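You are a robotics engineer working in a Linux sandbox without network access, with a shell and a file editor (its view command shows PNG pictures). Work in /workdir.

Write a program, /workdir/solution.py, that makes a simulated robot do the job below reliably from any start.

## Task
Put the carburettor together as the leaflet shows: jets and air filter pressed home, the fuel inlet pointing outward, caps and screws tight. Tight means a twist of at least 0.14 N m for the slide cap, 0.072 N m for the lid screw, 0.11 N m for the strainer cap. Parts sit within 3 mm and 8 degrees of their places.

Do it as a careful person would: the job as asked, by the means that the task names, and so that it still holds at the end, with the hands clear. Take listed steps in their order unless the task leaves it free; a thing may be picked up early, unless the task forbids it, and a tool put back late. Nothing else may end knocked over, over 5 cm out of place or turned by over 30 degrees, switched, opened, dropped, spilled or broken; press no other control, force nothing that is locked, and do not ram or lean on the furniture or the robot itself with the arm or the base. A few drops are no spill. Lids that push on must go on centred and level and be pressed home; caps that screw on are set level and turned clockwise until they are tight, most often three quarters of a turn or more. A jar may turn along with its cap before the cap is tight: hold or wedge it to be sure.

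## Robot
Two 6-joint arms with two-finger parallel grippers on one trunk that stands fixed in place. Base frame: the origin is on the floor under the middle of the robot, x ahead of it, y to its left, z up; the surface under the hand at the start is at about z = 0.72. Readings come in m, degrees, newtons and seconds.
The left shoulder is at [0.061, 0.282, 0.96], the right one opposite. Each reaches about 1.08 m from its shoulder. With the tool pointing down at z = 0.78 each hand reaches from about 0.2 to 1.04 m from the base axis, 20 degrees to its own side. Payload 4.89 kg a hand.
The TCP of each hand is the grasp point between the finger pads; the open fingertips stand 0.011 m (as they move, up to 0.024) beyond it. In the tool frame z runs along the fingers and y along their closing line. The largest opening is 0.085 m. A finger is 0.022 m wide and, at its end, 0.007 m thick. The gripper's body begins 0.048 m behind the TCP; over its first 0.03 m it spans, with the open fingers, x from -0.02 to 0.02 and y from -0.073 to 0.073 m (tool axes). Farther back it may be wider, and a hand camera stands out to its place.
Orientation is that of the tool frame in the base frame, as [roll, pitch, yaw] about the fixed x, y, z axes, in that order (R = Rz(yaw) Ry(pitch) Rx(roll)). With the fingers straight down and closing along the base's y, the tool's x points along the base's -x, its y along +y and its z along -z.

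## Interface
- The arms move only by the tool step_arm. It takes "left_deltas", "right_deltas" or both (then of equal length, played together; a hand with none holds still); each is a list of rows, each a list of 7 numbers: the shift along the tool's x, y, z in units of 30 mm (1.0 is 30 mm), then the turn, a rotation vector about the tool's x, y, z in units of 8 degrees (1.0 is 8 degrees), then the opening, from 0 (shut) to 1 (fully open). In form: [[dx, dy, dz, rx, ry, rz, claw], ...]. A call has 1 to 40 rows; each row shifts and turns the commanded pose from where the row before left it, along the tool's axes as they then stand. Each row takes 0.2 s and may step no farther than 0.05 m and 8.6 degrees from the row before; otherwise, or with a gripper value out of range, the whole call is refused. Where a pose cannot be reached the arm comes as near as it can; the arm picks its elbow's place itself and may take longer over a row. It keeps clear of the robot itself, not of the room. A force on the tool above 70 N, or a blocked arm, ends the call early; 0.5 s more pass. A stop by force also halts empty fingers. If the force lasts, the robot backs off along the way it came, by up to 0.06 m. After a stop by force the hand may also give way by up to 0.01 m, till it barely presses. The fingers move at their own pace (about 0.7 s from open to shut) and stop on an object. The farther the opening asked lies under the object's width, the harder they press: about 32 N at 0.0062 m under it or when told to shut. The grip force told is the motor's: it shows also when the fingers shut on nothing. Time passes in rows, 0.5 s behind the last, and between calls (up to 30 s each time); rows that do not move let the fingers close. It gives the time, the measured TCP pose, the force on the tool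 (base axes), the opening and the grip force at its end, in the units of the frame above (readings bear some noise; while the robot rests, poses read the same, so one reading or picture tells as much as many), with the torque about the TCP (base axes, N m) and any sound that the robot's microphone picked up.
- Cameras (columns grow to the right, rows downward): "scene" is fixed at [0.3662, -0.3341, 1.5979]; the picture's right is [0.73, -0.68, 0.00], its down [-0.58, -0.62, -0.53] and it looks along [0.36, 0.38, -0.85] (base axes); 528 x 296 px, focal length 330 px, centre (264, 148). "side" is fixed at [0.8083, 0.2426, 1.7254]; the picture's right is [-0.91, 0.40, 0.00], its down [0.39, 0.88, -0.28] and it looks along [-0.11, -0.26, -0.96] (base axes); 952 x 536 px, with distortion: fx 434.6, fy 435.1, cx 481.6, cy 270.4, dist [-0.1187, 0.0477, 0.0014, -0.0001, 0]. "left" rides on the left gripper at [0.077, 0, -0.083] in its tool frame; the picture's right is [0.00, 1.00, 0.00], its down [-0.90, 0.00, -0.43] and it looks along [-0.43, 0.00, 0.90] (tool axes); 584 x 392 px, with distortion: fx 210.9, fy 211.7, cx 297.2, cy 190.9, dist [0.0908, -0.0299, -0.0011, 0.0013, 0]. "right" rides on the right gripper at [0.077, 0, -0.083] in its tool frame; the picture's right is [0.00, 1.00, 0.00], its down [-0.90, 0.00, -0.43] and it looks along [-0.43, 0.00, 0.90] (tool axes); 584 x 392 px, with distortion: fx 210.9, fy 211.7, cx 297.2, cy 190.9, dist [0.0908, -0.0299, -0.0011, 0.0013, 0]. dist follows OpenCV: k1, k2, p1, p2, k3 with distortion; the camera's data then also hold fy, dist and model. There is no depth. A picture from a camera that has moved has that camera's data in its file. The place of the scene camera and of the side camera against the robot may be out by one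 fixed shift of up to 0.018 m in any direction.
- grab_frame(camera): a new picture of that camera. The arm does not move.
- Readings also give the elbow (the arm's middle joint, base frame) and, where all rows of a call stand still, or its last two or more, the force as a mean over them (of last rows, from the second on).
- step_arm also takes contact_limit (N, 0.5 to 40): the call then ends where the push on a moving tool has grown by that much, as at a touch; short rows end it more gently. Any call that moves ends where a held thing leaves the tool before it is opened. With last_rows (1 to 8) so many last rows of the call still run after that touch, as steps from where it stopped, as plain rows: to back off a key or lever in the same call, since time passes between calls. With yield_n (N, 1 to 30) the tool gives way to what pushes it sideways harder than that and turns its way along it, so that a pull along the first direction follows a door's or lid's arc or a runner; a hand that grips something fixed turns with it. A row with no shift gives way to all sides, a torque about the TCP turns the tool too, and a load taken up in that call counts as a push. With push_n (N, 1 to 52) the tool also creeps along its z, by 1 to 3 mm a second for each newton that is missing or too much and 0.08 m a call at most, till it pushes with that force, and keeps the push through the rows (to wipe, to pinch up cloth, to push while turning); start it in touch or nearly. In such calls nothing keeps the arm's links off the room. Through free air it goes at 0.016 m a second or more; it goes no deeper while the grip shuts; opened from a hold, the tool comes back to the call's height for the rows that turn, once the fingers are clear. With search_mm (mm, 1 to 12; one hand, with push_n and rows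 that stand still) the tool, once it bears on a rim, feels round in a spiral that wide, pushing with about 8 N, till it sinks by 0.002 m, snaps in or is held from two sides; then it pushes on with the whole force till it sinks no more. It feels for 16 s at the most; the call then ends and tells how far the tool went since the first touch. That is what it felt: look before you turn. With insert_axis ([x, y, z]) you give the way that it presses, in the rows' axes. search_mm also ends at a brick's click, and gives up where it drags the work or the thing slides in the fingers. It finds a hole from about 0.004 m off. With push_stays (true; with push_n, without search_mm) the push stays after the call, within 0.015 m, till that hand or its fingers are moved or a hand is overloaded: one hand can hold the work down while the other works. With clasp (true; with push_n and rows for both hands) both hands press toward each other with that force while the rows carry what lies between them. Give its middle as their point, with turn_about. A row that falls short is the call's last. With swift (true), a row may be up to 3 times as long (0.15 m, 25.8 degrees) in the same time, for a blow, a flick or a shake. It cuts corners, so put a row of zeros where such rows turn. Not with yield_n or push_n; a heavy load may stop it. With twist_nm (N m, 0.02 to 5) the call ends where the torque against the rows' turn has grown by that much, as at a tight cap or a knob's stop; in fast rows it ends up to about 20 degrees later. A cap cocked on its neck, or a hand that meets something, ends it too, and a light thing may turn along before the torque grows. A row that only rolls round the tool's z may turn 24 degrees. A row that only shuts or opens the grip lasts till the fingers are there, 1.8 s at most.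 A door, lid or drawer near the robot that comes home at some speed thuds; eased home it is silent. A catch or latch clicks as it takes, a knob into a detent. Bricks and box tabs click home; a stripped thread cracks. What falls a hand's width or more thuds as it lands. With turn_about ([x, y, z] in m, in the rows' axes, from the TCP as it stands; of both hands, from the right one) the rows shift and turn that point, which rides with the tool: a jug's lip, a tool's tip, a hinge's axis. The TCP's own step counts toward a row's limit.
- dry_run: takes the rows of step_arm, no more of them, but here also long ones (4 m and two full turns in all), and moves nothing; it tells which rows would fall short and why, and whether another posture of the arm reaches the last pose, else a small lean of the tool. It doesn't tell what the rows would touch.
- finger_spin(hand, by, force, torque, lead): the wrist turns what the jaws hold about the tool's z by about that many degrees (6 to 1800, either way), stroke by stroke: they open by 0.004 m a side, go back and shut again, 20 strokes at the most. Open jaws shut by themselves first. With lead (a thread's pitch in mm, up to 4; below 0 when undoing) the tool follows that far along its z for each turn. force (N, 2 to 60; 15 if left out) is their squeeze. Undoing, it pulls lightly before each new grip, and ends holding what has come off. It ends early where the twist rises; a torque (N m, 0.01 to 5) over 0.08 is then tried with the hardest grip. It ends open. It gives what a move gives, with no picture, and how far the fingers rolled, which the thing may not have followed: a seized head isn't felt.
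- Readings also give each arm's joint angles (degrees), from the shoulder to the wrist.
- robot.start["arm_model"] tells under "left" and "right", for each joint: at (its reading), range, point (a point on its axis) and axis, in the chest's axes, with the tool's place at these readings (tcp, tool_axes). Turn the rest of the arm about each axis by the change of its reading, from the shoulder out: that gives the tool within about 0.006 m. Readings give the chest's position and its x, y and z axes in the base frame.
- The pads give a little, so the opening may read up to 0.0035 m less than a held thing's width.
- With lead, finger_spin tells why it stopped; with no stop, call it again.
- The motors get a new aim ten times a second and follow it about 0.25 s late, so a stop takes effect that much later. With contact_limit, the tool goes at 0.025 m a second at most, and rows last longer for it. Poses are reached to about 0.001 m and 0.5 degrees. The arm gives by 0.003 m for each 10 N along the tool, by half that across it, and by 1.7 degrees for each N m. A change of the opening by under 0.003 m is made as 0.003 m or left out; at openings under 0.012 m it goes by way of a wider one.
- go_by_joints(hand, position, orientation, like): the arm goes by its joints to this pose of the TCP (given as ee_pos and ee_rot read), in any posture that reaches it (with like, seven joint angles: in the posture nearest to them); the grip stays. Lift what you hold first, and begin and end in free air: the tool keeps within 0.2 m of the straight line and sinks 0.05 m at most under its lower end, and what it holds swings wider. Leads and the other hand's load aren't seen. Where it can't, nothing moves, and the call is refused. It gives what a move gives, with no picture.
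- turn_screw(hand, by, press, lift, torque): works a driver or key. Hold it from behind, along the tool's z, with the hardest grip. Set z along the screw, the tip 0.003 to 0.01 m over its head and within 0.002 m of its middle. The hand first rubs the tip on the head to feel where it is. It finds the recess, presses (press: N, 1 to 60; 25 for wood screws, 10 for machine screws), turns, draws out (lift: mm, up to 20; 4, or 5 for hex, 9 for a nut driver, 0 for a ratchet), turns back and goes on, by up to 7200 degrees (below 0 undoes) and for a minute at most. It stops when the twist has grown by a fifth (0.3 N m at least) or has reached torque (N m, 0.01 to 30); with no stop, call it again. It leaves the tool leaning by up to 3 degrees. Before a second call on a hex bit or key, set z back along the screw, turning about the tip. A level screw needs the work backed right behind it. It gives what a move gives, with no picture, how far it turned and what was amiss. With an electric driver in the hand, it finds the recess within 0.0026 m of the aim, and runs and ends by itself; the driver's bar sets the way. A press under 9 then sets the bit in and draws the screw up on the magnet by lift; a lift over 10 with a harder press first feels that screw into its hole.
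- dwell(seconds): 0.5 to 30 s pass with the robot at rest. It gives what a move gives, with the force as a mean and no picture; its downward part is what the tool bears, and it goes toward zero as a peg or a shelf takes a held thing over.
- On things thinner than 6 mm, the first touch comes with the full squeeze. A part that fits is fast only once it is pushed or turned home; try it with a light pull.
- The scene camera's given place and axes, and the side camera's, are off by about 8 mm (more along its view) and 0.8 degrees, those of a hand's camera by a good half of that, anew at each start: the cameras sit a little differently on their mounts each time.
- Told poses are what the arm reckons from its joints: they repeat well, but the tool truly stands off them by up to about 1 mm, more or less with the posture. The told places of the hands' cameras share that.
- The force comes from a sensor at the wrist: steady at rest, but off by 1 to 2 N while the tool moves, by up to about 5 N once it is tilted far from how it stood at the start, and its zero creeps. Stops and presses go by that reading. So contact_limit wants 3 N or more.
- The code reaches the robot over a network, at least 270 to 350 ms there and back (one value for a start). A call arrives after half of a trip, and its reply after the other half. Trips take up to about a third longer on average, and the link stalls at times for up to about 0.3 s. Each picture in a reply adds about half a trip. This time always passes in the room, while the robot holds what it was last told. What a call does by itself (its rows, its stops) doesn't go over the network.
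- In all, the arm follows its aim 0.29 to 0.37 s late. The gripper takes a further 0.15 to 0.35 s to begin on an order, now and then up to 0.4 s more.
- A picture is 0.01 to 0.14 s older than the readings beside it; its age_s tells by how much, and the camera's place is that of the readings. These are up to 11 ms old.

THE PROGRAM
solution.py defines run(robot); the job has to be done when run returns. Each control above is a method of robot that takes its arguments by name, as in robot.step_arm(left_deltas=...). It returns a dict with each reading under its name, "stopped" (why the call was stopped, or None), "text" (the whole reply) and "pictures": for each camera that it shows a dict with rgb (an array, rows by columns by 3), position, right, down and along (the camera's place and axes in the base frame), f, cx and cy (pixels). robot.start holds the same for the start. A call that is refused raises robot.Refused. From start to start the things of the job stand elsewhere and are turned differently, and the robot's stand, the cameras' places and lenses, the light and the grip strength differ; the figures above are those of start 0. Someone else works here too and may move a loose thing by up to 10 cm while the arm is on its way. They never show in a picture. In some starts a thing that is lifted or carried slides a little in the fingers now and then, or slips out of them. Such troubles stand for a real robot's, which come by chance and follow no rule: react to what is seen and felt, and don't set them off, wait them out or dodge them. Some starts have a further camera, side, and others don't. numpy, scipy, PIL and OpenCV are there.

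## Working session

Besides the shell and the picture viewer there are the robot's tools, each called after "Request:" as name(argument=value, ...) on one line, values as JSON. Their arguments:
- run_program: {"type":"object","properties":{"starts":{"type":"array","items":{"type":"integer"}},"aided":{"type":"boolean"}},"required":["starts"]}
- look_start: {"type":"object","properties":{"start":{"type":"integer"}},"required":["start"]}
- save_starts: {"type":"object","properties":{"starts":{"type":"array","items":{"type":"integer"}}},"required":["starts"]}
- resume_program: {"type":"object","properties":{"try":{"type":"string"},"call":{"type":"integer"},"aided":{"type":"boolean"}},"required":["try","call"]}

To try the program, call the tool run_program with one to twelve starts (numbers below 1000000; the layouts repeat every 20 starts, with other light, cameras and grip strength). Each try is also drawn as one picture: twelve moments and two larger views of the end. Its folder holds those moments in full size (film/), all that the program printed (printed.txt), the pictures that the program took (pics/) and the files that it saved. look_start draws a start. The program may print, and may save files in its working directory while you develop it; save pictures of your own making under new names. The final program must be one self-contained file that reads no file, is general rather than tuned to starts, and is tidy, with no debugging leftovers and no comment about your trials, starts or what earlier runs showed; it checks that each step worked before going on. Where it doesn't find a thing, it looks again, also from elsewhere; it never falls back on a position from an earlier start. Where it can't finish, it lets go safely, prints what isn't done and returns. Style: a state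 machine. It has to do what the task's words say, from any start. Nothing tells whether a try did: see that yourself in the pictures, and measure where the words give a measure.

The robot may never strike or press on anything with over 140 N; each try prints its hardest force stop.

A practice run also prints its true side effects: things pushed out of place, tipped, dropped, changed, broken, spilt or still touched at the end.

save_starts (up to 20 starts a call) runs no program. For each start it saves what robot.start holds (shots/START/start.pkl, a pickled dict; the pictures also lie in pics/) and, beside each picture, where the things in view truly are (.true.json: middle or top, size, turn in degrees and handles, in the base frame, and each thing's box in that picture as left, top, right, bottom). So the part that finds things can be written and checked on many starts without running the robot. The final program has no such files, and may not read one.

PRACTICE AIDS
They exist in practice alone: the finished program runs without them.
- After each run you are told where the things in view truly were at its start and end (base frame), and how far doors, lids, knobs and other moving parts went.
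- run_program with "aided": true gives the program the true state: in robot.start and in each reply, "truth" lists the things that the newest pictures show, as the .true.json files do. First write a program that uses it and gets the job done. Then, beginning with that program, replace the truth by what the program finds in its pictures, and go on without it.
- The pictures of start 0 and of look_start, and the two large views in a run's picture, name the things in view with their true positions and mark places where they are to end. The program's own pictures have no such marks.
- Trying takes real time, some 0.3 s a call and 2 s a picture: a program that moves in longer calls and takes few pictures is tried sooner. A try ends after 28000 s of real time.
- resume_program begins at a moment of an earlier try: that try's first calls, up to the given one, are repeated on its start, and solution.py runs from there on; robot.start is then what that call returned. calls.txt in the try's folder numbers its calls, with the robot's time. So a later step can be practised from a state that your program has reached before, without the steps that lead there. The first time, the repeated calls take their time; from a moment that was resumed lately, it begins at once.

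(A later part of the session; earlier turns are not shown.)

```bash
cd /workdir && cp -r src tmp/src_043 && cat src/a_head.py src/f_parts.py
```

```text
"""Assembles the carburettor in the order of its leaflet.

The hand cameras are calibrated on the carburettor body. Every part is found by fitting a model of
its shape to several pictures, stood upright where needed, measured again in the fingers, fitted by
feel and then checked. Lengths are in metres, except in the shape tables, which are in millimetres.
"""
import copy
import functools
import itertools
from dataclasses import dataclass, field

import cv2
import numpy as np
from scipy.spatial.transform import Rotation

MM = 0.001
X, Y, Z = np.eye(3)
RANDOM = np.random.default_rng(1)


class Trouble(Exception):
    """A step went wrong in a way that another look and another try may cure."""


# --------------------------------------------------------------------------------------- geometry

def unit(v):
    v = np.asarray(v, float)
    return v / (np.linalg.norm(v, axis=-1, keepdims=True) + 1e-12)


def length(v):
    return np.linalg.norm(v, axis=-1)


def dot(a, b):
    return np.sum(a * b, axis=-1)


def angle(a, b):
    return np.degrees(np.arccos(np.clip(dot(unit(a), unit(b)), -1, 1)))


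def heading(degrees):
    a = np.radians(degrees)
    return np.stack([np.cos(a), np.sin(a), 0 * a], -1)


def slant(bearing, elevation):
    return np.cos(np.radians(elevation)) * heading(bearing) + np.sin(np.radians(elevation)) * Z


def bearing_of(v):
    return np.degrees(np.arctan2(v[1], v[0]))


def turn(axis, degrees):
    return Rotation.from_rotvec(unit(axis) * np.radians(degrees)).as_matrix()


def swing(a, b):
    """The smallest rotation that takes direction a to direction b."""
    axis = np.cross(a, b)
    return turn(axis if length(axis) > 1e-9 else np.cross(a, [0.6, 0.8, 0.0]), angle(a, b))


def frame(z, toward_x):
    """Axes, as columns, with the given z and with x as near as may be to the other direction."""
    z = unit(z)
    y = unit(np.cross(z, toward_x))
    return np.stack([np.cross(y, z), y, z + 0 * y], -1)


class Pose:
    """A rigid placement: position p and axes R."""

    def __init__(self, p=(0, 0, 0), R=np.eye(3)):
        self.p, self.R = np.array(p, float), np.array(R, float)

    def __call__(self, points):
        return np.asarray(points) @ self.R.T + self.p

    def __mul__(self, other):
        return Pose(self(other.p), self.R @ other.R)

    def local(self, points):
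        return (np.asarray(points) - self.p) @ self.R

    def inverse(self):
        return Pose(-self.R.T @ self.p, self.R.T)

    def shifted(self, by):
        return Pose(self.p + by, self.R)

    def nudged(self, step):
        """Moved by step[:3] and turned in place by the rotation vector step[3:]."""
        return Pose(self.p + step[:3], Rotation.from_rotvec(step[3:]).as_matrix() @ self.R)

    def step_to(self, other):
        return np.r_[other.p - self.p, Rotation.from_matrix(other.R @ self.R.T).as_rotvec()]

    @property
    def axis(self):
        return self.R[:, 2]



# -------------------------------------------------------------------------------- parts and grips

SCREW_TRAVEL = 4 * MM
STROKE = 145
FLANK_ANGLE, FLANGE_WIDTH, FLANGE_TOP = 34.5, 48 * MM, 73.3 * MM
DROP, PRESS, CAP, FLANGE, TOOL = "drop", "press", "cap", "flange", "tool"
READY, PASSING, ROUGH = "ready", "passing", "rough"
PAD = 11 * MM


@dataclass(eq=False)
class Part:
    """A loose thing: how it looks, how it is gripped and where it belongs. Heights count from its foot."""
    name: str
    shape: Shape
    colour: int             # the colour that first gives it away
    spot_height: float      # how high that colour stands over the ground
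    tilts: tuple            # how it may rest on flat ground, in degrees from upright
    top: tuple              # for the grip from above: where the fingertips end, and its width there
    stem: tuple             # for the grip that passes it on: where the fingers end, and its width there
    belly: float            # where it is easiest to take
    fit: str                # how it is secured
    seat: tuple             # where its foot belongs, in the body's frame
    entry: float            # how high its foot is as it first meets the carburettor
    release: float          # how high its foot is as the fingers let go
    crown: float            # how high a fingertip is that touches it once it is home
    torque: float = 0.0     # the twist that it is tightened to
    two_ended: bool = False
    solid: Solid = None     # where it was last seen
    holder: "Hand" = None
    placed: bool = False    # let go of on its seat, but not yet checked
    done: bool = False
    tight: bool = False
    setbacks: int = 0
    false_leads: list = field(default_factory=list)     # places where it was sought in vain

    def __post_init__(self):
        for name in ("spot_height", "top", "stem", "belly", "seat", "entry", "release", "crown"):
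            setattr(self, name, np.multiply(getattr(self, name), MM))

    def doubts(self, point):
        """How often it was sought in vain at this point."""
        return sum(length(point - lead) < 0.012 for lead in self.false_leads)


def make_parts():
    """The parts in the leaflet's order."""
    screws = [Part(f"{side} lid screw", SCREW, GREY, 4, (0, 80, 180), (13.8, 8.7), (10.5, 4), 16,
                   DROP, (x, 54, 71), 80, 70.5, 89, 0.18) for side, x in (("near", -30), ("far", 30))]
    return [
        Part("throttle slide", SLIDE, BRASS, 16, (0, 90, 180), (26, 19), (23, 19), 18,
             DROP, (0, 0, 42), 85.5, 61, 85.5),
        Part("spring", SPRING, GREY, 12, (0, 90), (22, 11), (20, 11), 16,
             DROP, (0, 0, 56), 85.5, 65, 88, two_ended=True),
        Part("slide cap", SLIDE_CAP, GREY, 12, (0, 146), (4, 34), (6, 34), 7,
             CAP, (0, 0, 78), 88, 81, 100, 0.2),
        Part("main jet", MAIN_JET, BRASS, 5, (0, 84, 180), (26, 11), (20.5, 5.3), 30,
             PRESS, (14, -34, 41.5), 64.5, 48, 78.4),
        Part("idle jet", IDLE_JET, BRASS, 4, (0, 90, 180), (18.5, 8), (13.5, 4), 22.5,
             PRESS, (-14, -34, 49.5), 64.5, 55, 78.4),
        Part("float", FLOAT, CREAM, 20, (0, 90), (16, 30), (13, 30), 12,
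             DROP, (0, 54, 40), 76.8, 62.5, 74),
        Part("gasket", GASKET, RED, 8, (0,), (-5, 48), (0, 48), 2,
             FLANGE, (0, 54, 73.3), 78.5, 78.8, 76.8, two_ended=True),
        Part("lid", LID, GREY, 8, (0,), (23.5, 18), (0, 48), 28,
             FLANGE, (0, 54, 74.8), 76.8, 74.8, 106.8),
        *screws,
        Part("screwdriver", SCREWDRIVER, GREEN, 22, (86.5,), (170, 32), (162, 32), 155,
             TOOL, (30, 54, 71), 89, 89, 0),
        Part("strainer", STRAINER, CREAM, 12, (0, 90), (13, 12), (10, 12), 10,
             DROP, (0, 54, 94), 106.8, 96, 114, two_ended=True),
        Part("strainer cap", STRAINER_CAP, BRASS, 12, (0, 90, 180), (8, 26), (6, 26), 9.5,
             CAP, (0, 54, 99.4), 106.8, 102.4, 118.4, 0.16),
        Part("air filter", FILTER, GREY, 40, (0, 90), (30, 56), (26, 56), 28,
             PRESS, (-52, 0, 61.5), 72.3, 65, 104.5)]


@dataclass
class Grip:
    """A way to take a part: what it serves, the tool's pose and the widths shut and open."""
    purpose: str
    pose: Pose
    width: float
    cost: float = 0.0
    opening: float = 0.0
    grounded: bool = False


def tips_at(point, axes, width):
    """The tool pose that puts the middle between the fingertips at a point."""
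    return Pose(point - finger_reach(width) * axes[:, 2], axes)


def ready_grips(part, solid):
    """Grips along the part's axis, with which it can be fitted; the deeper, the better."""
    height, width = part.top
    if part.shape is GASKET:
        ways = itertools.product((-20, 20, 160, 200), (-5 * MM, 5 * MM), [0])
    else:
        ways = itertools.product(range(0, 360, 90 if part.fit == TOOL else 15), [0], (0, 0.15, 0.3))
    for spin, shift, shallower in ways:
        along = solid.pose.R @ heading(spin)
        point = solid.pose((height + shallower * (part.shape.skin[:, 2].max() - height)) * Z) + shift * along
        yield Grip(READY, tips_at(point, frame(-solid.pose.axis, along), width), width, 7 * shallower)


def foot_grips(part, solid):
    """Slanting grips on the foot of a part that stands on its head; a corner of the pads leads."""
    height, width = part.stem
    axis, corner = solid.pose.axis, solid.pose(max(height, width / 2) * Z)
    for spin, pitch in itertools.product(range(0, 360, 15), (60, 52, 44, -60, -52, -44)):
        axes = frame(axis, solid.pose.R @ heading(spin)) @ turn(Y, pitch)
        middle = corner - PAD * np.sign(dot(axis, axes[:, 0])) * axes[:, 0]
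        yield Grip(PASSING, tips_at(middle, axes, width), width, (60 - abs(pitch)) / 10)


def return_grips(part, solid):
    """Grips across the screwdriver's handle, from the side that lay upward."""
    height, width = part.stem
    for forward, flip in itertools.product((0, 5, 10, 15), (1, -1)):
        axes = frame(-solid.pose.R[:, 0], flip * solid.pose.axis)
        point = solid.pose((height - PAD - forward * MM) * Z) + axes[:, 2] * width / 3
        yield Grip(PASSING, tips_at(point, axes, width), width, forward / 10)


def crosswise(axis, leans, pitches):
    """Tool axes, near to straight down, whose fingers close across an axis; each with its lean and pitch."""
    level = unit(np.cross(Z, axis + 1e-6 * X))
    for lean, pitch, flip in itertools.product(leans, pitches, (1, -1)):
        closing = flip * turn(axis, lean) @ level
        pointing = turn(closing, pitch) @ unit(dot(Z, closing) * closing - Z)
        yield frame(pointing, np.cross(closing, pointing)), lean, pitch


def sunk(grip, room, deepest):
    """Pushes a grip along the fingers as far as the ground allows, and tells how far that is."""
    fingers = np.vstack([gripper(width).skin for width in (grip.width, grip.width + 10 * MM)])
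    fingers = fingers[fingers[:, 2] > 0]
    depth = min(deepest, (room.headroom(grip.pose(fingers)) - 0.3 * MM) / -grip.pose.axis[2])
    grip.pose, grip.grounded = grip.pose.shifted(depth * grip.pose.axis), depth < deepest
    return depth


def stem_grips(part, solid, room):
    """Grips across a lying part that leave its head free for the other hand."""
    height, width = part.stem
    axis = solid.pose.axis
    for axes, lean, pitch in crosswise(axis, (0, 8, -8, 16, -16, 26, -26), (0, 8, -8, 16, -16, 26, -26, 38, -38)):
        rise = -dot(axis, axes[:, 2])
        if abs(rise) < 0.3:
            edge = solid.pose((height - 12 * MM * max(rise, 0) - 3 * MM * abs(rise)) * Z)
            grip = Grip(PASSING, tips_at(edge - PAD * np.sign(dot(axis, axes[:, 0])) * axes[:, 0], axes, width), width)
            depth = sunk(grip, room, width / 3 + 3 * MM)
            depth = min(depth, depth - 6 * MM * rise)
            grip.cost = (abs(lean) + abs(pitch)) / 16 + 3 * abs(rise) + 2 * max(2 - depth / MM, 0)
            if depth > 0.9 * MM:
                yield grip


def rough_grips(part, solid, room):
    """Any grips that will do to lift a part out of an awkward place: roughly across it, or from end to end."""
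    axis, skin = solid.pose.axis, solid.skin
    for yaw, lean, pitch in itertools.product(range(0, 360, 12), (0, 12, -12, 24, -24), (0, 15, -15, 30, -30)):
        axes = down(bearing_of(axis) + yaw) @ turn(X, lean) @ turn(Y, pitch)
        skew = np.degrees(np.arcsin(min(abs(dot(axes[:, 1], axis)), 1)))
        if skew > 28 and (skew < 64 or part.shape.reach > 0.03):
            continue
        point = solid.pose(part.belly * Z) if skew < 45 else solid.middle
        x, y, z = ((skin - point) @ axes).T
        for shift in np.array([0, 4, -4, 7.5, -7.5]) * MM:
            span = y[(np.abs(x - shift) < PAD) & (z < 5 * MM)]
            if len(span) and np.ptp(span) < 0.07:
                grip = Grip(ROUGH, tips_at(point + axes @ (shift, (span.min() + span.max()) / 2, 0), axes, np.ptp(span)),
                            np.ptp(span), (abs(lean) + abs(pitch)) / 16 + min(skew, 102 - skew) / 10 + abs(shift) / (5 * MM))
                if sunk(grip, room, 5 * MM) > 1.5 * MM:
                    yield grip


def lies_between(grip, solid):
    """Whether the pads would close on the part at the expected width and on nothing wider."""
    x, y, z = grip.pose.local(solid.skin).T
    between = (np.abs(x) < PAD) & (z < finger_reach(grip.width))
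    return between.any() and np.abs(y[between]).max() < grip.width / 2 + 2.2 * MM


def best_grip(hand, part, grips):
    """The grip with the most room around it, and how wide to open for it; None if there is no room.

    After setbacks the choice is left more and more to chance, so that a grip that failed is not repeated.
    """
    @functools.cache
    def checker(width, grounded):
        return hand.checker([part], width, floor=not grounded)

    best, best_merit = None, -np.inf
    for cost, grip in sorted(((grip.cost + RANDOM.uniform(0, 0.7 * part.setbacks), grip) for grip in grips),
                             key=lambda option: option[0]):
        if best_merit >= 8 - cost:
            break
        if not lies_between(grip, part.solid):
            continue
        crowding = 3 * max(0.5 - checker(grip.width, grip.grounded)(grip.pose) / MM, 0)
        for slack in (12 * MM, 8 * MM, 5 * MM):
            opening = min(grip.width + slack, FULL_OPENING)
            spare = min(checker(opening, grip.grounded)(grip.pose.shifted(-back * grip.pose.axis)) for back in (0, 0.015, 0.04))
            merit = min(spare / MM, 5) + slack / (4 * MM) - cost - crowding
            if spare > 0.6 * MM and merit > best_merit:
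                best, best_merit, grip.opening = grip, merit, opening
            if spare > 5 * MM or spare < -5 * MM:
                break
    return best
```

```bash
cd /workdir && cat src/g_skills.py
```

```text
# ----------------------------------------------------------------------------------------- skills

def look_around(hand, solid, skip):
    """Close pictures of a spot from three sides."""
    hand.set_opening(FULL_OPENING)
    points = solid.pose(solid.shape.feelers[:16])
    first = -1 if hand.roll(hand.aim) < 0 else 1
    views = [hand.look_at(points, [slant(180 + first * (roll + off), elevation)
                                   for off, elevation in ((0, 56), (25, 56), (-25, 56), (0, 70), (50, 66), (-50, 66))], skip)
             for roll in (105, 0, -105)]
    return [view for view in views if view]


def look_at_ends(hand, solid, skip):
    """Close pictures of a lying solid from both its ends."""
    views = [hand.look_at(solid.pose(solid.shape.feelers[:16]),
                          [slant(bearing_of(end * solid.pose.axis) + off, elevation)
                           for elevation in (35, 45, 55) for off in (0, 20, -20)], skip) for end in (1, -1)]
    return [view for view in views if view]


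def shut(hand, part, grip, solid):
    """Closes the fingers on the part and makes sure that they have it."""
    hand.set_opening(grip.width - 2.5 * MM if part.shape is GASKET else 0.0)
    hand.send([], 2)
    hand.lost, too_wide = False, hand.width - grip.width
    if hand.is_empty or not (too_wide < 5 * MM if grip.purpose == ROUGH else -3.5 * MM < too_wide < 2.5 * MM):
        found = hand.width
        hand.set_opening(grip.opening)
        hand.slide(-0.03 * hand.pose.axis)
        raise Trouble(f"the fingers shut to {found / MM:.1f} mm, not on the {part.name}")
    hand.load, hand.grip, part.holder = Solid(part.shape, grip.pose.inverse() * solid.pose), grip, hand


def let_go(hand, part, slack):
    """Opens the fingers by the slack and draws them well off the part."""
    if part.holder is hand:
        part.solid, part.holder = hand.held, None
    depth, hand.load = finger_reach(0) - hand.load.skin[:, 2].min(), None
    hand.set_opening(max(hand.grip.width, hand.width - MM) + slack)
    hand.slide(-(depth + 0.02) * hand.pose.axis)


def fallen(solid, room):
    """The solid on the ground straight under where it is."""
    return Solid(solid.shape, solid.pose.shifted(-room.headroom(solid.skin) * Z))


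def stand_off(grip, solid, gap):
    """The grip's pose, drawn back until the fingertips are so far from the part."""
    depth = finger_reach(grip.width) - grip.pose.local(solid.skin)[:, 2].min()
    return grip.pose.shifted(-(depth + gap) * grip.pose.axis)


def pick_up(hand, part, grip):
    room, solid = hand.room, part.solid
    hand.set_opening(grip.opening)
    hand.travel(stand_off(grip, solid, 0.012), 0.5 * MM, 0.04)
    view = hand.snap()
    seen, share = refine(solid, [view], spread(1, 1), room.solids([part]))
    note("pre-grasp", share, length(seen.middle - solid.middle) / MM, views=[view], solid=seen)
    if (share < 0.4 or length(seen.middle - solid.middle) > 3 * MM) and not part.doubts(solid.middle):
        hand.slide(-0.04 * hand.pose.axis)
        raise Trouble(f"the {part.name} is no longer where it was")
    way = grip.pose.p - hand.pose.p
    overshoot = 2.5 * MM if grip.grounded else 0.0
    touched = hand.feel(grip.pose.axis * (dot(way, grip.pose.axis) + overshoot))
    short = dot(grip.pose.p - hand.pose.p, grip.pose.axis)
    note("approach", touched, short / MM)
    if touched and short > 2 * MM:
        hand.slide(-0.03 * hand.pose.axis)
        raise Trouble(f"the fingers met something over the {part.name}")
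    if touched:
        hand.slide(-grip.pose.axis * (0.3 * MM + finger_reach(grip.width) - finger_reach(grip.opening)))
    shut(hand, part, grip, solid)
    if hand.slide(0.03 * Z):
        raise Trouble(f"the {part.name} did not come up")


def passing_room(giver, grip):
    """How much room the taker's fingers have beside the giver's."""
    taker = Solid(gripper(grip.opening), grip.pose)
    return min(a.shape.gap_to(a.pose.local(b.skin)) for a, b in ((taker, giver.fingers), (giver.fingers, taker)))


def passing_grips(giver, grips):
    """The grips that keep clear of the giver's fingers; those that close across the giver's cost least."""
    for grip in grips:
        grip.opening = grip.width + 9 * MM
        spare = passing_room(giver, grip)
        grip.cost += 2 * abs(dot(grip.pose.R[:, 1], giver.pose.R[:, 1])) - min(spare / MM, 2)
        if spare > 0 and lies_between(grip, giver.held):
            yield grip


def meeting_pose(giver, grips):
    """A pose for the giver, with both hands near to straight down, at which the taker can come to the part."""
    taker, room, options = giver.other, giver.room, []
    for grip in sorted(grips, key=lambda grip: grip.cost)[:8]:
        relative = giver.pose.inverse() * grip.pose
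        between = frame(Z - relative.axis, (0.6, 0.8, 0.1))
        for bearing, elevation, spin in itertools.product((0, 25, -25, 50, -50), (0, 15, -15, 35, -35), range(0, 360, 15)):
            axes = frame(slant(bearing - 90 * giver.sign, elevation), Z) @ turn(Z, spin) @ between.T
            lean = max(angle(axes[:, 2], -Z), angle(axes @ relative.axis, -Z))
            options.append((lean / 10 + abs(bearing) / 40 + grip.cost, axes, relative, grip))
    giver_spare = giver.checker()
    for _, axes, relative, grip in sorted(options, key=lambda option: option[0])[:1500]:
        for place in itertools.product((-0.14, -0.06), (-0.03,), (0.14, 0.2, 0.28)):
            pose = Pose(room.body(place), axes)
            takes = [pose * relative * Pose(-back * Z) for back in (0, 0.06)]
            if any(hand.links(p) is None or abs(hand.roll(p)) > 150 for hand, p in ((giver, pose), *zip([taker] * 2, takes))):
                continue
            taker_spare = taker.checker(width=grip.opening, rival_pose=pose, meeting=True)
            if giver_spare(pose) > 0.015 and taker_spare(takes[0]) > 0 and taker_spare(takes[1]) > 0.015:
                return pose, pose * relative
    raise Trouble("the hands cannot meet")


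def feel_end(hand, solid, axes):
    """Touches the top of a solid with the shut fingers, and so corrects its place along its axis."""
    axis = solid.pose.axis
    top = solid.pose(solid.shape.skin[:, 2].max() * Z)
    hand.set_opening(0.0)
    hand.follow([tips_at(top + 7 * MM * axis, axes, 0.0)], 0.4 * MM)
    touched = hand.feel(-0.012 * axis)
    error = dot(hand.tips - top, axis)
    note("felt end", touched, error / MM)
    hand.slide(0.008 * axis)
    if not touched:
        raise Trouble("nothing is to be felt in the other hand's fingers")
    return Solid(solid.shape, solid.pose.shifted(error * axis))


def pass_on(giver, part, make_grips):
    """The other hand takes the part over, with one of the grips that make_grips offers."""
    taker = giver.other
    taker.park()
    pose, planned = meeting_pose(giver, list(passing_grips(giver, make_grips(part, giver.held))))
    giver.travel(pose)
    taker.set_opening(0.05)
    waiting = stand_off(Grip(READY, planned, part.top[1]), giver.held, 0.022)
    across = giver.pose.R[:, 1] * np.sign(dot(giver.pose.R[:, 1], Z - X))
    views = [taker.look_at(planned(finger_reach(0) * Z)[None],
                           [unit(side * across - ahead * planned.axis) for side in (1, -1) for ahead in (0.6, 0.9, 1.3)]),
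             taker.look([waiting * Pose(-back * Z, turn(Z, roll)) for back in (0, 0.015, 0.03) for roll in (0, 15, -15)], 0.005)]
    views = [view for view in views if view]
    seen, share = track(giver.held, giver.pose, views, [giver.fingers])
    note("passing", len(views), share, giver.held.pose.step_to(seen.pose), views=views, solid=seen)
    if len(views) < 2 or share < 0.25:
        raise Trouble(f"the {part.name} does not show in the fingers")
    if right_way_round(seen, views) is not seen:
        giver.hold(seen.flipped())
        giver.grip.purpose = ROUGH
        raise Trouble(f"the {part.name} is held the wrong way round")
    if part.shape is SCREW:
        seen = feel_end(taker, seen, frame(-seen.pose.axis, planned.R[:, 0]))
    giver.hold(seen)
    grips = [grip for grip in passing_grips(giver, make_grips(part, seen))
             if taker.checker(width=grip.opening, meeting=True)(grip.pose) > 0]
    if not grips:
        raise Trouble(f"the {part.name} has slid too far into the fingers")
    grip = min(grips, key=lambda grip: grip.cost + length(planned.step_to(grip.pose)[3:]) * 2)
    taker.set_opening(grip.opening)
    taker.follow([stand_off(grip, seen, 0.008)], 0.4 * MM)
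    touched = taker.feel(grip.pose.axis * dot(grip.pose.p - taker.pose.p, grip.pose.axis))
    note("taker", touched, taker.pose.local(grip.pose.p) / MM)
    if touched and length(grip.pose.p - taker.pose.p) > 1.5 * MM:
        taker.slide(-0.03 * taker.pose.axis)
        raise Trouble("the hands met too soon")
    shut(taker, part, grip, seen)
    let_go(giver, part, 12 * MM)
    giver.park()


def free_spots(room, part):
    """Places on the board with nothing near them that both hands reach, the handiest first."""
    hand = part.holder
    spots = room.body(np.array(list(itertools.product(range(-120, 71, 10), range(-260, 261, 10), [0]))) * MM)
    spots = spots[[all(arm.links(arm.rolled(spot + 0.2 * Z + 0.03 * X, -Z, 0)) is not None for arm in (hand, hand.other))
                   for spot in spots]]
    cloud = room.cloud([part])[::7]
    spare = np.array([length((cloud - spot)[:, :2]).min() for spot in spots]) - part.shape.reach
    spare[BODY.pieces[0].distance(room.body.local(spots) + 4 * MM * Z) < 0.03] = 0
    spare[BOARD.distance(room.body.local(spots) - (part.shape.reach + 0.015) * X - MM * Z) > 0] = 0
    return spots[np.argsort(length(spots - hand.tips) / 20 - np.minimum(spare, 0.035))]


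def set_down(hand, part, poses):
    """Lowers the part to the ground in the first of the tool poses that has room, and lets go."""
    spare = hand.checker(width=hand.width + 10 * MM, carrying=False)
    for pose in poses:
        lowest = hand.room.headroom(pose(np.vstack([hand.load.skin, gripper(hand.width).skin])))
        pose = pose.shifted((0.012 - lowest) * Z)
        if spare(pose) > 6 * MM and hand.plan(pose):
            hand.travel(pose)
            hand.feel(-0.016 * Z)
            let_go(hand, part, 10 * MM)
            return
    raise Trouble(f"there is no room to put the {part.name} down")


def put_down(part):
    """Sets the part down on a free spot of the board, as it is held."""
    hand = part.holder
    hand.other.park()
    set_down(hand, part, (Pose(spot - axes @ hand.load.middle, axes) for spot in free_spots(hand.room, part)[:12]
                          for axes in (turn(Z, yaw) @ hand.pose.R for yaw in (0, 45, -45, 90, -90, 180))))


def over_seat(room, part, height, spin):
    """The part's pose on its seat's axis, with its foot at this height."""
    return room.body * Pose((*part.seat[:2], height), turn(Z, spin))


def reaches_seat(hand, part):
    """Whether the arm is long enough to hold the part well over its seat."""
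    tips = over_seat(hand.room, part, part.entry + part.top[0] + 0.03, 0).p
    return hand.links(hand.rolled(tips + finger_reach(0) * Z, -Z, 0)) is not None


def fitting_spin(hand, part, load):
    """Of the ways round in which the part may go in, the one that suits the hand best, and what it costs."""
    spare = hand.checker([part], hand.grip.width + 5 * MM if hand.load else part.top[1] + 5 * MM, carrying=False)
    options = [(np.inf, 0)]
    for spin in range(0, 360, 15 if part.shape.is_round else 180 if part.two_ended else 360):
        pose = over_seat(hand.room, part, part.release + 4 * MM, spin) * load.inverse()
        room_left = min(spare(pose), spare(pose.shifted(0.03 * Z)))
        if room_left > (-MM if part.shape is GASKET else 0.5 * MM):
            awkward = abs(hand.roll(pose) - STROKE) if part.fit == CAP else angle(pose.R[:, 0], hand.sign * Y - X)
            options.append((max(4 - room_left / MM, 0) + awkward / 60, spin))
    return min(options)[::-1]


def measure_held(hand, part):
    """Finds the held part against the body, with the hand's own camera and from the side with the other."""
    room, other = hand.room, hand.other
    foot = hand.held.skin[np.argsort(hand.held.skin[:, 2])[:150:10]]
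    side = bearing_of(hand.pose.R[:, 1] * np.sign(dot(hand.pose.R[:, 1], other.sign * Y - 0.8 * X)))
    other.set_opening(FULL_OPENING)
    views = [hand.snap(), other.look_at(foot, [slant(side + off, elevation) for elevation in (28, 40)
                                               for off in (30, -30, 15, -15, 45, -45, 0, 150, -150)])]
    screens = [hand.fingers, *(solid for solid in room.solids() if solid.shape not in FITTINGS)]
    views = [register(view, room.body, [hand.held] + [s for s in screens if s.shape is not BODY]) for view in views if view]
    seen, share = track(hand.held, hand.pose, views, screens)
    note("held", len(views), share, hand.held.pose.step_to(seen.pose), views=views, solid=seen)
    if share < 0.25:
        raise Trouble(f"the {part.name} does not show in the fingers")
    hand.hold(seen)


def look_on_body(hand, part):
    """Measures a part that sits on the carburettor; gives its place and the share of its edges that showed."""
    room = hand.room
    screens = room.solids([part])
    views = [register(view, room.body, [part.solid] + [s for s in screens if s.shape is not BODY])
             for view in look_around(hand, part.solid, [part])]
    shifted = [Solid(part.shape, part.solid.pose.shifted(3 * MM * side)) for side in heading(np.arange(0, 360, 60))]
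    seen, share = max((refine(guess, views, spread(1, 2), screens, (3, 2, 2, 1.5, 1.2))
                       for guess in [part.solid] + (shifted if part.shape.is_round else spun(part.solid))),
                      key=lambda fit: fitness(fit[0], views, screens) + 0.3 * fit[1])
    note("seated", len(views), share, views=views, solid=seen)
    return seen, share


def square_up(hand, part):
    """Squeezes the gasket or the lid into line with the flange under it, across both pairs of flanks."""
    seat, opening = over_seat(hand.room, part, FLANGE_TOP, 0), FLANGE_WIDTH + 11 * MM
    spare = hand.checker([part], opening)
    for side in (1, -1):
        along = seat.R @ heading(side * FLANK_ANGLE)
        middle = seat(-2.5 * MM * Z) - side * 1.5 * MM * along
        pose = max((tips_at(middle, frame(-Z, flip * along), FLANGE_WIDTH) for flip in (1, -1)),
                   key=lambda pose: min(spare(pose), 0.5 * MM) - abs(hand.roll(pose)) * 1e-6)
        hand.set_opening(opening)
        hand.travel(pose.shifted(0.04 * Z), 0.4 * MM, 0.02)
        if not hand.feel(-0.04 * Z):
            hand.set_opening(FLANGE_WIDTH - 3 * MM)
            note("squeezed", hand.width / MM, hand.force)
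            hand.set_opening(opening)
        hand.slide(0.05 * Z)


def fingers_over(hand, point, width, skip):
    """An upright tool pose with the fingertips at the point, turned to where there is most room."""
    spare = hand.checker(skip, width)
    poses = [tips_at(point, down(yaw), width) for yaw in range(0, 360, 15)]
    return max(poses, key=lambda pose: min(spare(pose.shifted(3 * MM * Z)) / MM, 3)
               - abs(hand.roll(pose) - hand.roll(hand.aim)) / 90)


def touch(hand, point, skip=(), force=0.0, above=0.014):
    """Comes down on a point with the shut fingers, and presses if asked; gives how far over it they stop."""
    hand.set_opening(0.0)
    hand.travel(fingers_over(hand, point, 0.0, skip).shifted(above * Z), approach=0.02)
    hand.feel(-(above + 7 * MM) * Z)
    first = hand.tips[2] - point[2]
    if force and abs(first) < 6 * MM:
        hand.feel(-(max(first, 0) + force / STIFFNESS + 4 * MM) * Z, force, 0.002)
    excess = hand.tips[2] - point[2]
    note("touch", first / MM, excess / MM, hand.force)
    hand.slide(0.03 * Z)
    return excess


def press_on(hand, part, force=0.0):
    """How much too high the part's top stands after a touch or a press."""
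    return touch(hand, hand.room.body((*part.seat[:2], part.crown)), [part], force, max(part.entry - part.seat[2], 0.014))


def tighten(hand, torque, idle, push):
    """Turns clockwise in small steps until the wrist feels the torque; tells whether it did."""
    for _ in range(min(14, int(hand.roll(hand.aim) + 170) // 5)):
        hand.twist(5, push_n=push)
        note("twist", hand.moment[2] - idle, hand.room.height(hand.tips) / MM)
        if hand.moment[2] - idle >= torque:
            return True
    return False
```

```bash
cd /workdir && cat src/e_arm.py
```

```text
# ------------------------------------------------------------------------------------ arms and room

UPPER_ARM, FOREARM, WRIST_OFFSET, WRIST_LINK, HAND_LENGTH = 0.425, 0.392, 0.134, 0.0998, 0.2422
CAMERA = np.array([0.077, 0.0, -0.083])
FULL_OPENING = 0.085
STIFFNESS = 2500.0
DETOURS = 300


def down(yaw):
    """Tool axes with the fingers straight down; at yaw 0 the camera is on the robot's side."""
    return frame(-Z, -heading(yaw))


class Room:
    """All that the arms must keep clear of, placed from the carburettor body."""

    def __init__(self, parts):
        self.body = self.leaflet = None
        self.parts = parts

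    def solids(self, skip=()):
        fixed = [Solid(shape, self.body) for shape in [BODY] + FITTINGS]
        return fixed + [part.solid for part in self.parts if part.solid and not part.holder and part not in skip]

    def cloud(self, skip=()):
        return np.vstack([solid.skin for solid in self.solids(skip)])

    def floor_gap(self, points):
        local = self.body.local(points)
        return np.min([piece.distance(local) for piece in (BOARD, BENCH, BODY.pieces[0])], 0)

    def furniture_gap(self, points):
        local = self.body.local(points)
        return np.minimum(np.min([piece.distance(local) for piece in (WALL, *CLUTTER)], 0),
                          LEAFLET.distance(self.leaflet.local(points)))

    def height(self, point):
        """How high a point is over the board."""
        return self.body.local(point)[..., 2]

    def headroom(self, points):
        """How far the points may sink before one of them meets the ground."""
        local = self.body.local(points)
        return min(np.min(local[:, 2] - GROUND.under(local + 1.5 * MM * side)) for side in (X, -X, Y, -Y))


class Hand:
    """One arm: its readings, its kinematics, collision-free travel and its camera."""

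    def __init__(self, robot, side, room):
        self.robot, self.side, self.room = robot, side, room
        self.sign = 1 if side == "left" else -1
        self.shoulder = np.add(robot.start["chest position"], robot.start["arm_model"][side]["point"][0])
        self.other = None
        self.mount, self.wood, self.offset = Pose(), np.array([150.0, 115.0, 75.0]), np.zeros(3)
        self.load, self.grip, self.lost, self.snapped = None, None, False, False
        self.read(robot.start)
        self.aim, self.opening = self.pose, FULL_OPENING

    def read(self, reply):
        """Takes over a reply's readings; offset makes both arms agree on where the body is."""
        side = self.side
        axes = Rotation.from_euler("xyz", reply[side + "_ee_rot"], degrees=True).as_matrix()
        self.pose = Pose(reply[side + "_ee_pos"] + self.offset, axes)
        self.force, self.moment = np.array(reply[side + "_wrist_force"]), np.array(reply[side + "_moment"])
        self.width, self.reply = reply[side + "_gripper_width"], reply
        return reply

    def shift_frame(self, by):
        self.offset, self.aim, self.pose = self.offset + by, self.aim.shifted(by), self.pose.shifted(by)

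    @property
    def fingers(self):
        return Solid(gripper(self.width), self.pose)

    @property
    def tips(self):
        return self.pose(finger_reach(self.width) * Z)

    @property
    def held(self):
        return Solid(self.load.shape, self.pose * self.load.pose)

    @property
    def is_empty(self):
        return self.lost or self.width < self.opening + 0.8 * MM

    def hold(self, solid):
        self.load = Solid(solid.shape, self.pose.inverse() * solid.pose)

    # Kinematics

    def wrist_axes(self, p, pointing):
        """The arm's heading, its sideways axis and the middle wrist axis for a tool place and direction."""
        x, y, _ = p - HAND_LENGTH * pointing - self.shoulder
        ahead = heading(np.degrees(np.arctan2(y, x) + self.sign * np.arcsin(WRIST_OFFSET / max(np.hypot(x, y), 0.14))))
        sideways = np.cross(Z, ahead)
        return ahead, sideways, unit(np.cross(pointing, sideways))

    def roll(self, pose):
        """The last joint's angle, counted anticlockwise as seen from the wrist."""
        zero = -self.wrist_axes(pose.p, pose.axis)[2]
        return np.degrees(np.arctan2(dot(np.cross(zero, pose.R[:, 0]), -pose.axis), dot(zero, pose.R[:, 0])))

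    def rolled(self, p, pointing, roll):
        return Pose(p, turn(-pointing, roll) @ frame(pointing, -self.wrist_axes(p, pointing)[2]))

    def links(self, pose):
        """Balls (x, y, z, radius) that fill the arm at this tool pose; None where it cannot be reached."""
        ahead, sideways, middle = self.wrist_axes(pose.p, pose.axis)
        wrist = pose.p - HAND_LENGTH * pose.axis
        bend = wrist - WRIST_LINK * middle
        out, up = dot(bend - self.shoulder, ahead), bend[2] - self.shoulder[2]
        cosine = (out ** 2 + up ** 2 - UPPER_ARM ** 2 - FOREARM ** 2) / (2 * UPPER_ARM * FOREARM)
        if not -0.85 < cosine < 0.97 or abs(self.roll(pose)) > 168 or abs(dot(sideways, pose.axis)) > 0.93:
            return None
        elbow_angle = np.arccos(cosine)
        lean = np.arctan2(out, up) - np.arctan2(FOREARM * np.sin(elbow_angle), UPPER_ARM + FOREARM * cosine)
        pitch = np.degrees(lean + elbow_angle - np.arctan2(dot(middle, ahead), middle[2])) + 90
        if not 10 < pitch < 230:
            return None
        outward = self.sign * sideways
        elbow = self.shoulder + UPPER_ARM * (np.sin(lean) * ahead + np.cos(lean) * Z)
        knuckle = bend + WRIST_OFFSET * outward
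        bones = [(self.shoulder - 0.138 * outward, elbow - 0.138 * outward, 0.065, 6), (elbow, knuckle, 0.05, 8),
                 (knuckle + 0.008 * outward, bend, 0.052, 4), (bend - 0.015 * middle, wrist, 0.052, 3),
                 (wrist - 0.015 * pose.axis, wrist + 0.09 * pose.axis, 0.05, 4)]
        return np.vstack([np.c_[np.linspace(a, b, n), np.full(n, radius)] for a, b, radius, n in bones])

    def checker(self, skip=(), width=None, floor=True, carrying=True, rival_pose=None, meeting=False):
        """A function that tells how much room a tool pose has to spare, up to 2 cm; below zero is none."""
        room, other, shape = self.room, self.other, gripper(self.width if width is None else width)
        cloud, rival_pose = room.cloud(skip), rival_pose or other.pose
        rival_arm, rival_hand = other.links(rival_pose), rival_pose(gripper(other.width).skin)
        if other.load and not meeting:
            rival_hand = np.vstack([rival_hand, rival_pose(other.load.skin)])

        def spare(pose):
            balls = self.links(pose)
            if balls is None:
                return -1.0
            centres, radii, skin = balls[:, :3], balls[:, 3], pose(shape.skin)
            gaps = [0.02, np.min(np.minimum(room.furniture_gap(centres), room.floor_gap(centres)) - radii) - 8 * MM,
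                    room.furniture_gap(skin).min() - 2 * MM,
                    room.floor_gap(skin if floor else skin[shape.skin[:, 2] < -0.01]).min(),
                    np.min(length(skin[::4, None] - centres[6:14]) - radii[6:14]) - 0.02,
                    np.min(length(rival_hand[::9, None] - centres) - radii) - 0.02,
                    shape.gap_to(pose.local(rival_hand)) - (0 if meeting else 8 * MM)]
            if rival_arm is not None:
                gaps += [np.min(length(centres[:, None] - rival_arm[:, :3]) - radii[:, None] - rival_arm[:, 3]) - 0.025,
                         np.min(shape.distance(pose.local(rival_arm[:, :3])) - rival_arm[:, 3]) - 0.02]
            if min(gaps) < -0.02:
                return min(gaps)
            gaps.append(shape.gap_to(pose.local(cloud)))
            low = balls[room.height(centres) - radii < 0.15]
            if len(low):
                gaps.append(np.min(length(cloud[::15, None] - low[:, :3]) - low[:, 3]) - 8 * MM)
            if self.load and carrying:
                carried = Solid(self.load.shape, pose * self.load.pose)
                gaps += [room.floor_gap(carried.skin[::3]).min(), room.furniture_gap(carried.skin[::3]).min(),
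                         carried.shape.gap_to(carried.pose.local(cloud)),
                         carried.shape.gap_to(carried.pose.local(rival_hand))]
            return min(gaps)

        return spare

    # Motion

    def leg(self, start, goal, step=0.035, degrees=7.0):
        """Poses along a straight line on which the wrist rolls the way that its joint allows."""
        rolls, tip = (self.roll(start), self.roll(goal)), angle(start.axis, goal.axis)
        count = int(max(1, length(goal.p - start.p) / step + 1, (tip + abs(rolls[1] - rolls[0])) / degrees + 1))
        while True:
            poses = [start] + [self.rolled(start.p + t * (goal.p - start.p),
                                           turn(np.cross(start.axis, goal.axis), t * tip) @ start.axis,
                                           rolls[0] + t * (rolls[1] - rolls[0]))
                                for t in np.arange(1, count + 1) / count]
            if max(length(a.step_to(b)[3:]) for a, b in zip(poses, poses[1:])) < np.radians(degrees + 1):
                return poses[1:]
            count += 1 + count // 4

    def routes(self, start, goal):
        """Ways from one pose to another as lists of corners: the short ones first, then random detours."""
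        def over_the_top(ends, height, back):
            over = [pose.shifted(max(height - self.room.height(pose.p), 0) * (Z - back / height * X)) for pose in ends]
            middle = self.rolled((over[0].p + over[1].p) / 2 - back * X, -Z, (self.roll(start) + self.roll(goal)) / 2)
            return ([ends[0], over[0], *between, over[1], ends[1], goal] for between in ([], [middle]))

        def beside(pose):
            pointing = unit(pose.axis - RANDOM.uniform(0, 1.5) * Z)
            shift = RANDOM.uniform(0, 1) * (RANDOM.normal(size=3) * 0.06 - 0.06 * pose.axis)
            return self.rolled(pose.p + shift, pointing, self.roll(pose))

        yield [goal]
        for height, drawn, back in itertools.product((0.15, 0.19, 0.25, 0.33, 0.4), (0.0, 0.08), (0.0, 0.06, 0.15)):
            yield from over_the_top([pose.shifted(-drawn * pose.axis) for pose in (start, goal)], height, back)
        for _ in range(DETOURS):
            yield from over_the_top([beside(start), goal.shifted(-RANDOM.choice((0, 0.08)) * goal.axis)],
                                    RANDOM.uniform(0.12, 0.4), RANDOM.uniform(-0.03, 0.15))

    def plan(self, goal, persist=False):
        """The corners of a clear way to the goal, or None; the room to spare has to grow away from both ends."""
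        spare = self.checker()
        at_start, at_goal = spare(self.aim), spare(goal)
        if at_goal < 0:
            return None
        for margin, growth, tries in ((0.012, 0.15, 61), (4 * MM, 0.03, None))[:1 + persist]:
            def is_clear(pose):
                return spare(pose) >= min(margin, at_start + growth * length(pose.p - self.aim.p) - 1.5 * MM,
                                          at_goal + growth * length(pose.p - goal.p) - 1.5 * MM)

            for corners in itertools.islice(self.routes(self.aim, goal), tries):
                if all(map(is_clear, corners)) and all(
                        is_clear(pose) for a, b in zip([self.aim] + corners, corners) for pose in self.leg(a, b, 0.015, 8)):
                    return corners
        return None

    def send(self, poses, rest=2, **options):
        """Plays the poses as rows, then rests; returns why the robot stopped short, if it did."""
        rows = []
        for pose in poses:
            step = self.aim.inverse() * pose
            rows.append([*(step.p / 0.03), *(Rotation.from_matrix(step.R).as_rotvec(degrees=True) / 8)])
            self.aim = pose
        rows = [[float(v) for v in (*row, self.opening / FULL_OPENING)] for row in rows + [[0] * 6] * rest]
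        for first in range(0, len(rows), 40):
            reply = self.read(self.robot.step_arm(**{self.side + "_deltas": rows[first:first + 40]}, **options))
            self.snapped = self.snapped or "heard: snap" in reply["text"]
            if reply["stopped"]:
                self.aim = self.pose
                for hand in (self, self.other):
                    hand.lost |= "left the tool" in reply["stopped"] and f"{hand.side} hand" in reply["stopped"]
                return reply["stopped"]
        return None

    def follow(self, corners, tolerance=0.7 * MM):
        """Moves through free air and makes up for what the arm is off at the end."""
        poses, start = [], self.aim
        for corner in corners:
            if length(start.step_to(corner)) > 1e-4:
                leg = self.leg(start, corner)
                poses += leg[:-1] + self.leg(([start] + leg)[-2], corner, 0.012) + [corner]
            start = corner
        stopped = self.send(poses)
        for attempt in range(4):
            error = self.pose.step_to(corners[-1])
            if stopped or length(error[:3]) > 0.03:
                self.aim = self.pose
                raise Trouble(f"the {self.side} arm did not get through: {stopped or 'it fell short'}")
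            if attempt == 3 or length(error[:3]) < tolerance and length(error[3:]) < np.radians(0.4):
                break
            self.aim = self.pose
            stopped = self.send(self.leg(self.aim, corners[-1]))

    def travel(self, goal, tolerance=0.7 * MM, approach=0.0):
        """Goes to the goal by a clear way; if it can, the last stretch runs along the fingers."""
        corners = self.plan(goal.shifted(-approach * goal.axis)) or self.plan(goal, persist=True)
        if corners is None:
            raise Trouble(f"no clear way for the {self.side} arm")
        self.follow(corners + [goal], tolerance)

    def slide(self, by, step=0.01, **options):
        """A straight move without planning, for use close to the work."""
        count = int(length(by) / step) + 1
        return self.send([self.aim.shifted(np.multiply(by, (k + 1) / count)) for k in range(count)], **options)

    def feel(self, by, force=4.0, step=0.004):
        """A slow straight move that ends at a touch; tells whether there was one."""
        return self.slide(by, step, contact_limit=force) is not None

    def search(self, force, radius=3):
        """Feels round for the hole that the held part bears beside, and pushes it in."""
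        self.send([], 6, push_n=force, search_mm=radius, insert_axis=[float(v) for v in -self.aim.R[2]])
        self.aim = self.pose

    def twist(self, degrees, step=20, **options):
        """Rolls the tool clockwise as seen from the wrist."""
        count = int(abs(degrees) / step) + 1
        return self.send([self.aim * Pose(R=turn(Z, degrees * (k + 1) / count)) for k in range(count)], **options)

    def set_opening(self, width):
        width = float(np.clip(width, 0, FULL_OPENING))
        if width != self.opening:
            self.opening = width
            self.send([], 3)

    def park(self):
        place = Pose((0.38, 0.32 * self.sign, 1.04), down(0))
        if length(self.pose.step_to(place)) > 0.03:
            self.travel(place, 0.02)

    # Looking

    def view(self, picture):
        return View(dict(picture, position=picture["position"] + self.offset), self.mount, self.wood, self.pose, self.width)

    def snap(self):
        return self.view(self.robot.grab_frame(camera=self.side)["pictures"][self.side])

    def look(self, poses, margin=0.01):
        """Takes a picture from the first of the poses that can be reached safely."""
        spare = self.checker()
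        poses = list(itertools.islice((pose for pose in poses if spare(pose) >= margin), 12))
        for pose, persist in [(pose, False) for pose in poses] + [(pose, True) for pose in poses[:2]]:
            corners = self.plan(pose, persist)
            if corners:
                self.follow(corners, 0.01)
                return self.snap()
        return None

    def look_at(self, points, directions, skip=()):
        """Takes a close picture of the points, from an early one of the directions if the view is open."""
        target, options = points.mean(0), []
        farther = max(length(points - target).max() - 0.05, 0)
        screens = self.room.solids(skip) + [self.other.fingers, Solid(LEAFLET_SHAPE, self.room.leaflet)]
        for rank, toward in enumerate(directions):
            hidden = np.any([screen.hides(target + 0.15 * toward, points) for screen in screens], 0).mean()
            for distance, bearing, off_axis in itertools.product((0.13, 0.15, 0.18, 0.22), range(1, 360, 30), (0, 12, 24)):
                axes = frame(-toward, heading(bearing)) @ turn(Y, off_axis)
                pose = Pose(target + (distance + farther) * toward - axes @ CAMERA, axes)
                cost = (distance / 0.02 + max(angle(pose.axis, -Z) - 20, 0) / 15 + abs(off_axis - 12) / 24
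                        + abs(self.roll(pose) - self.roll(self.aim)) / 120 + rank / 3 + 6 * hidden)
                options.append((cost, pose))
        return self.look(pose for _, pose in sorted(options, key=lambda option: option[0]))
```

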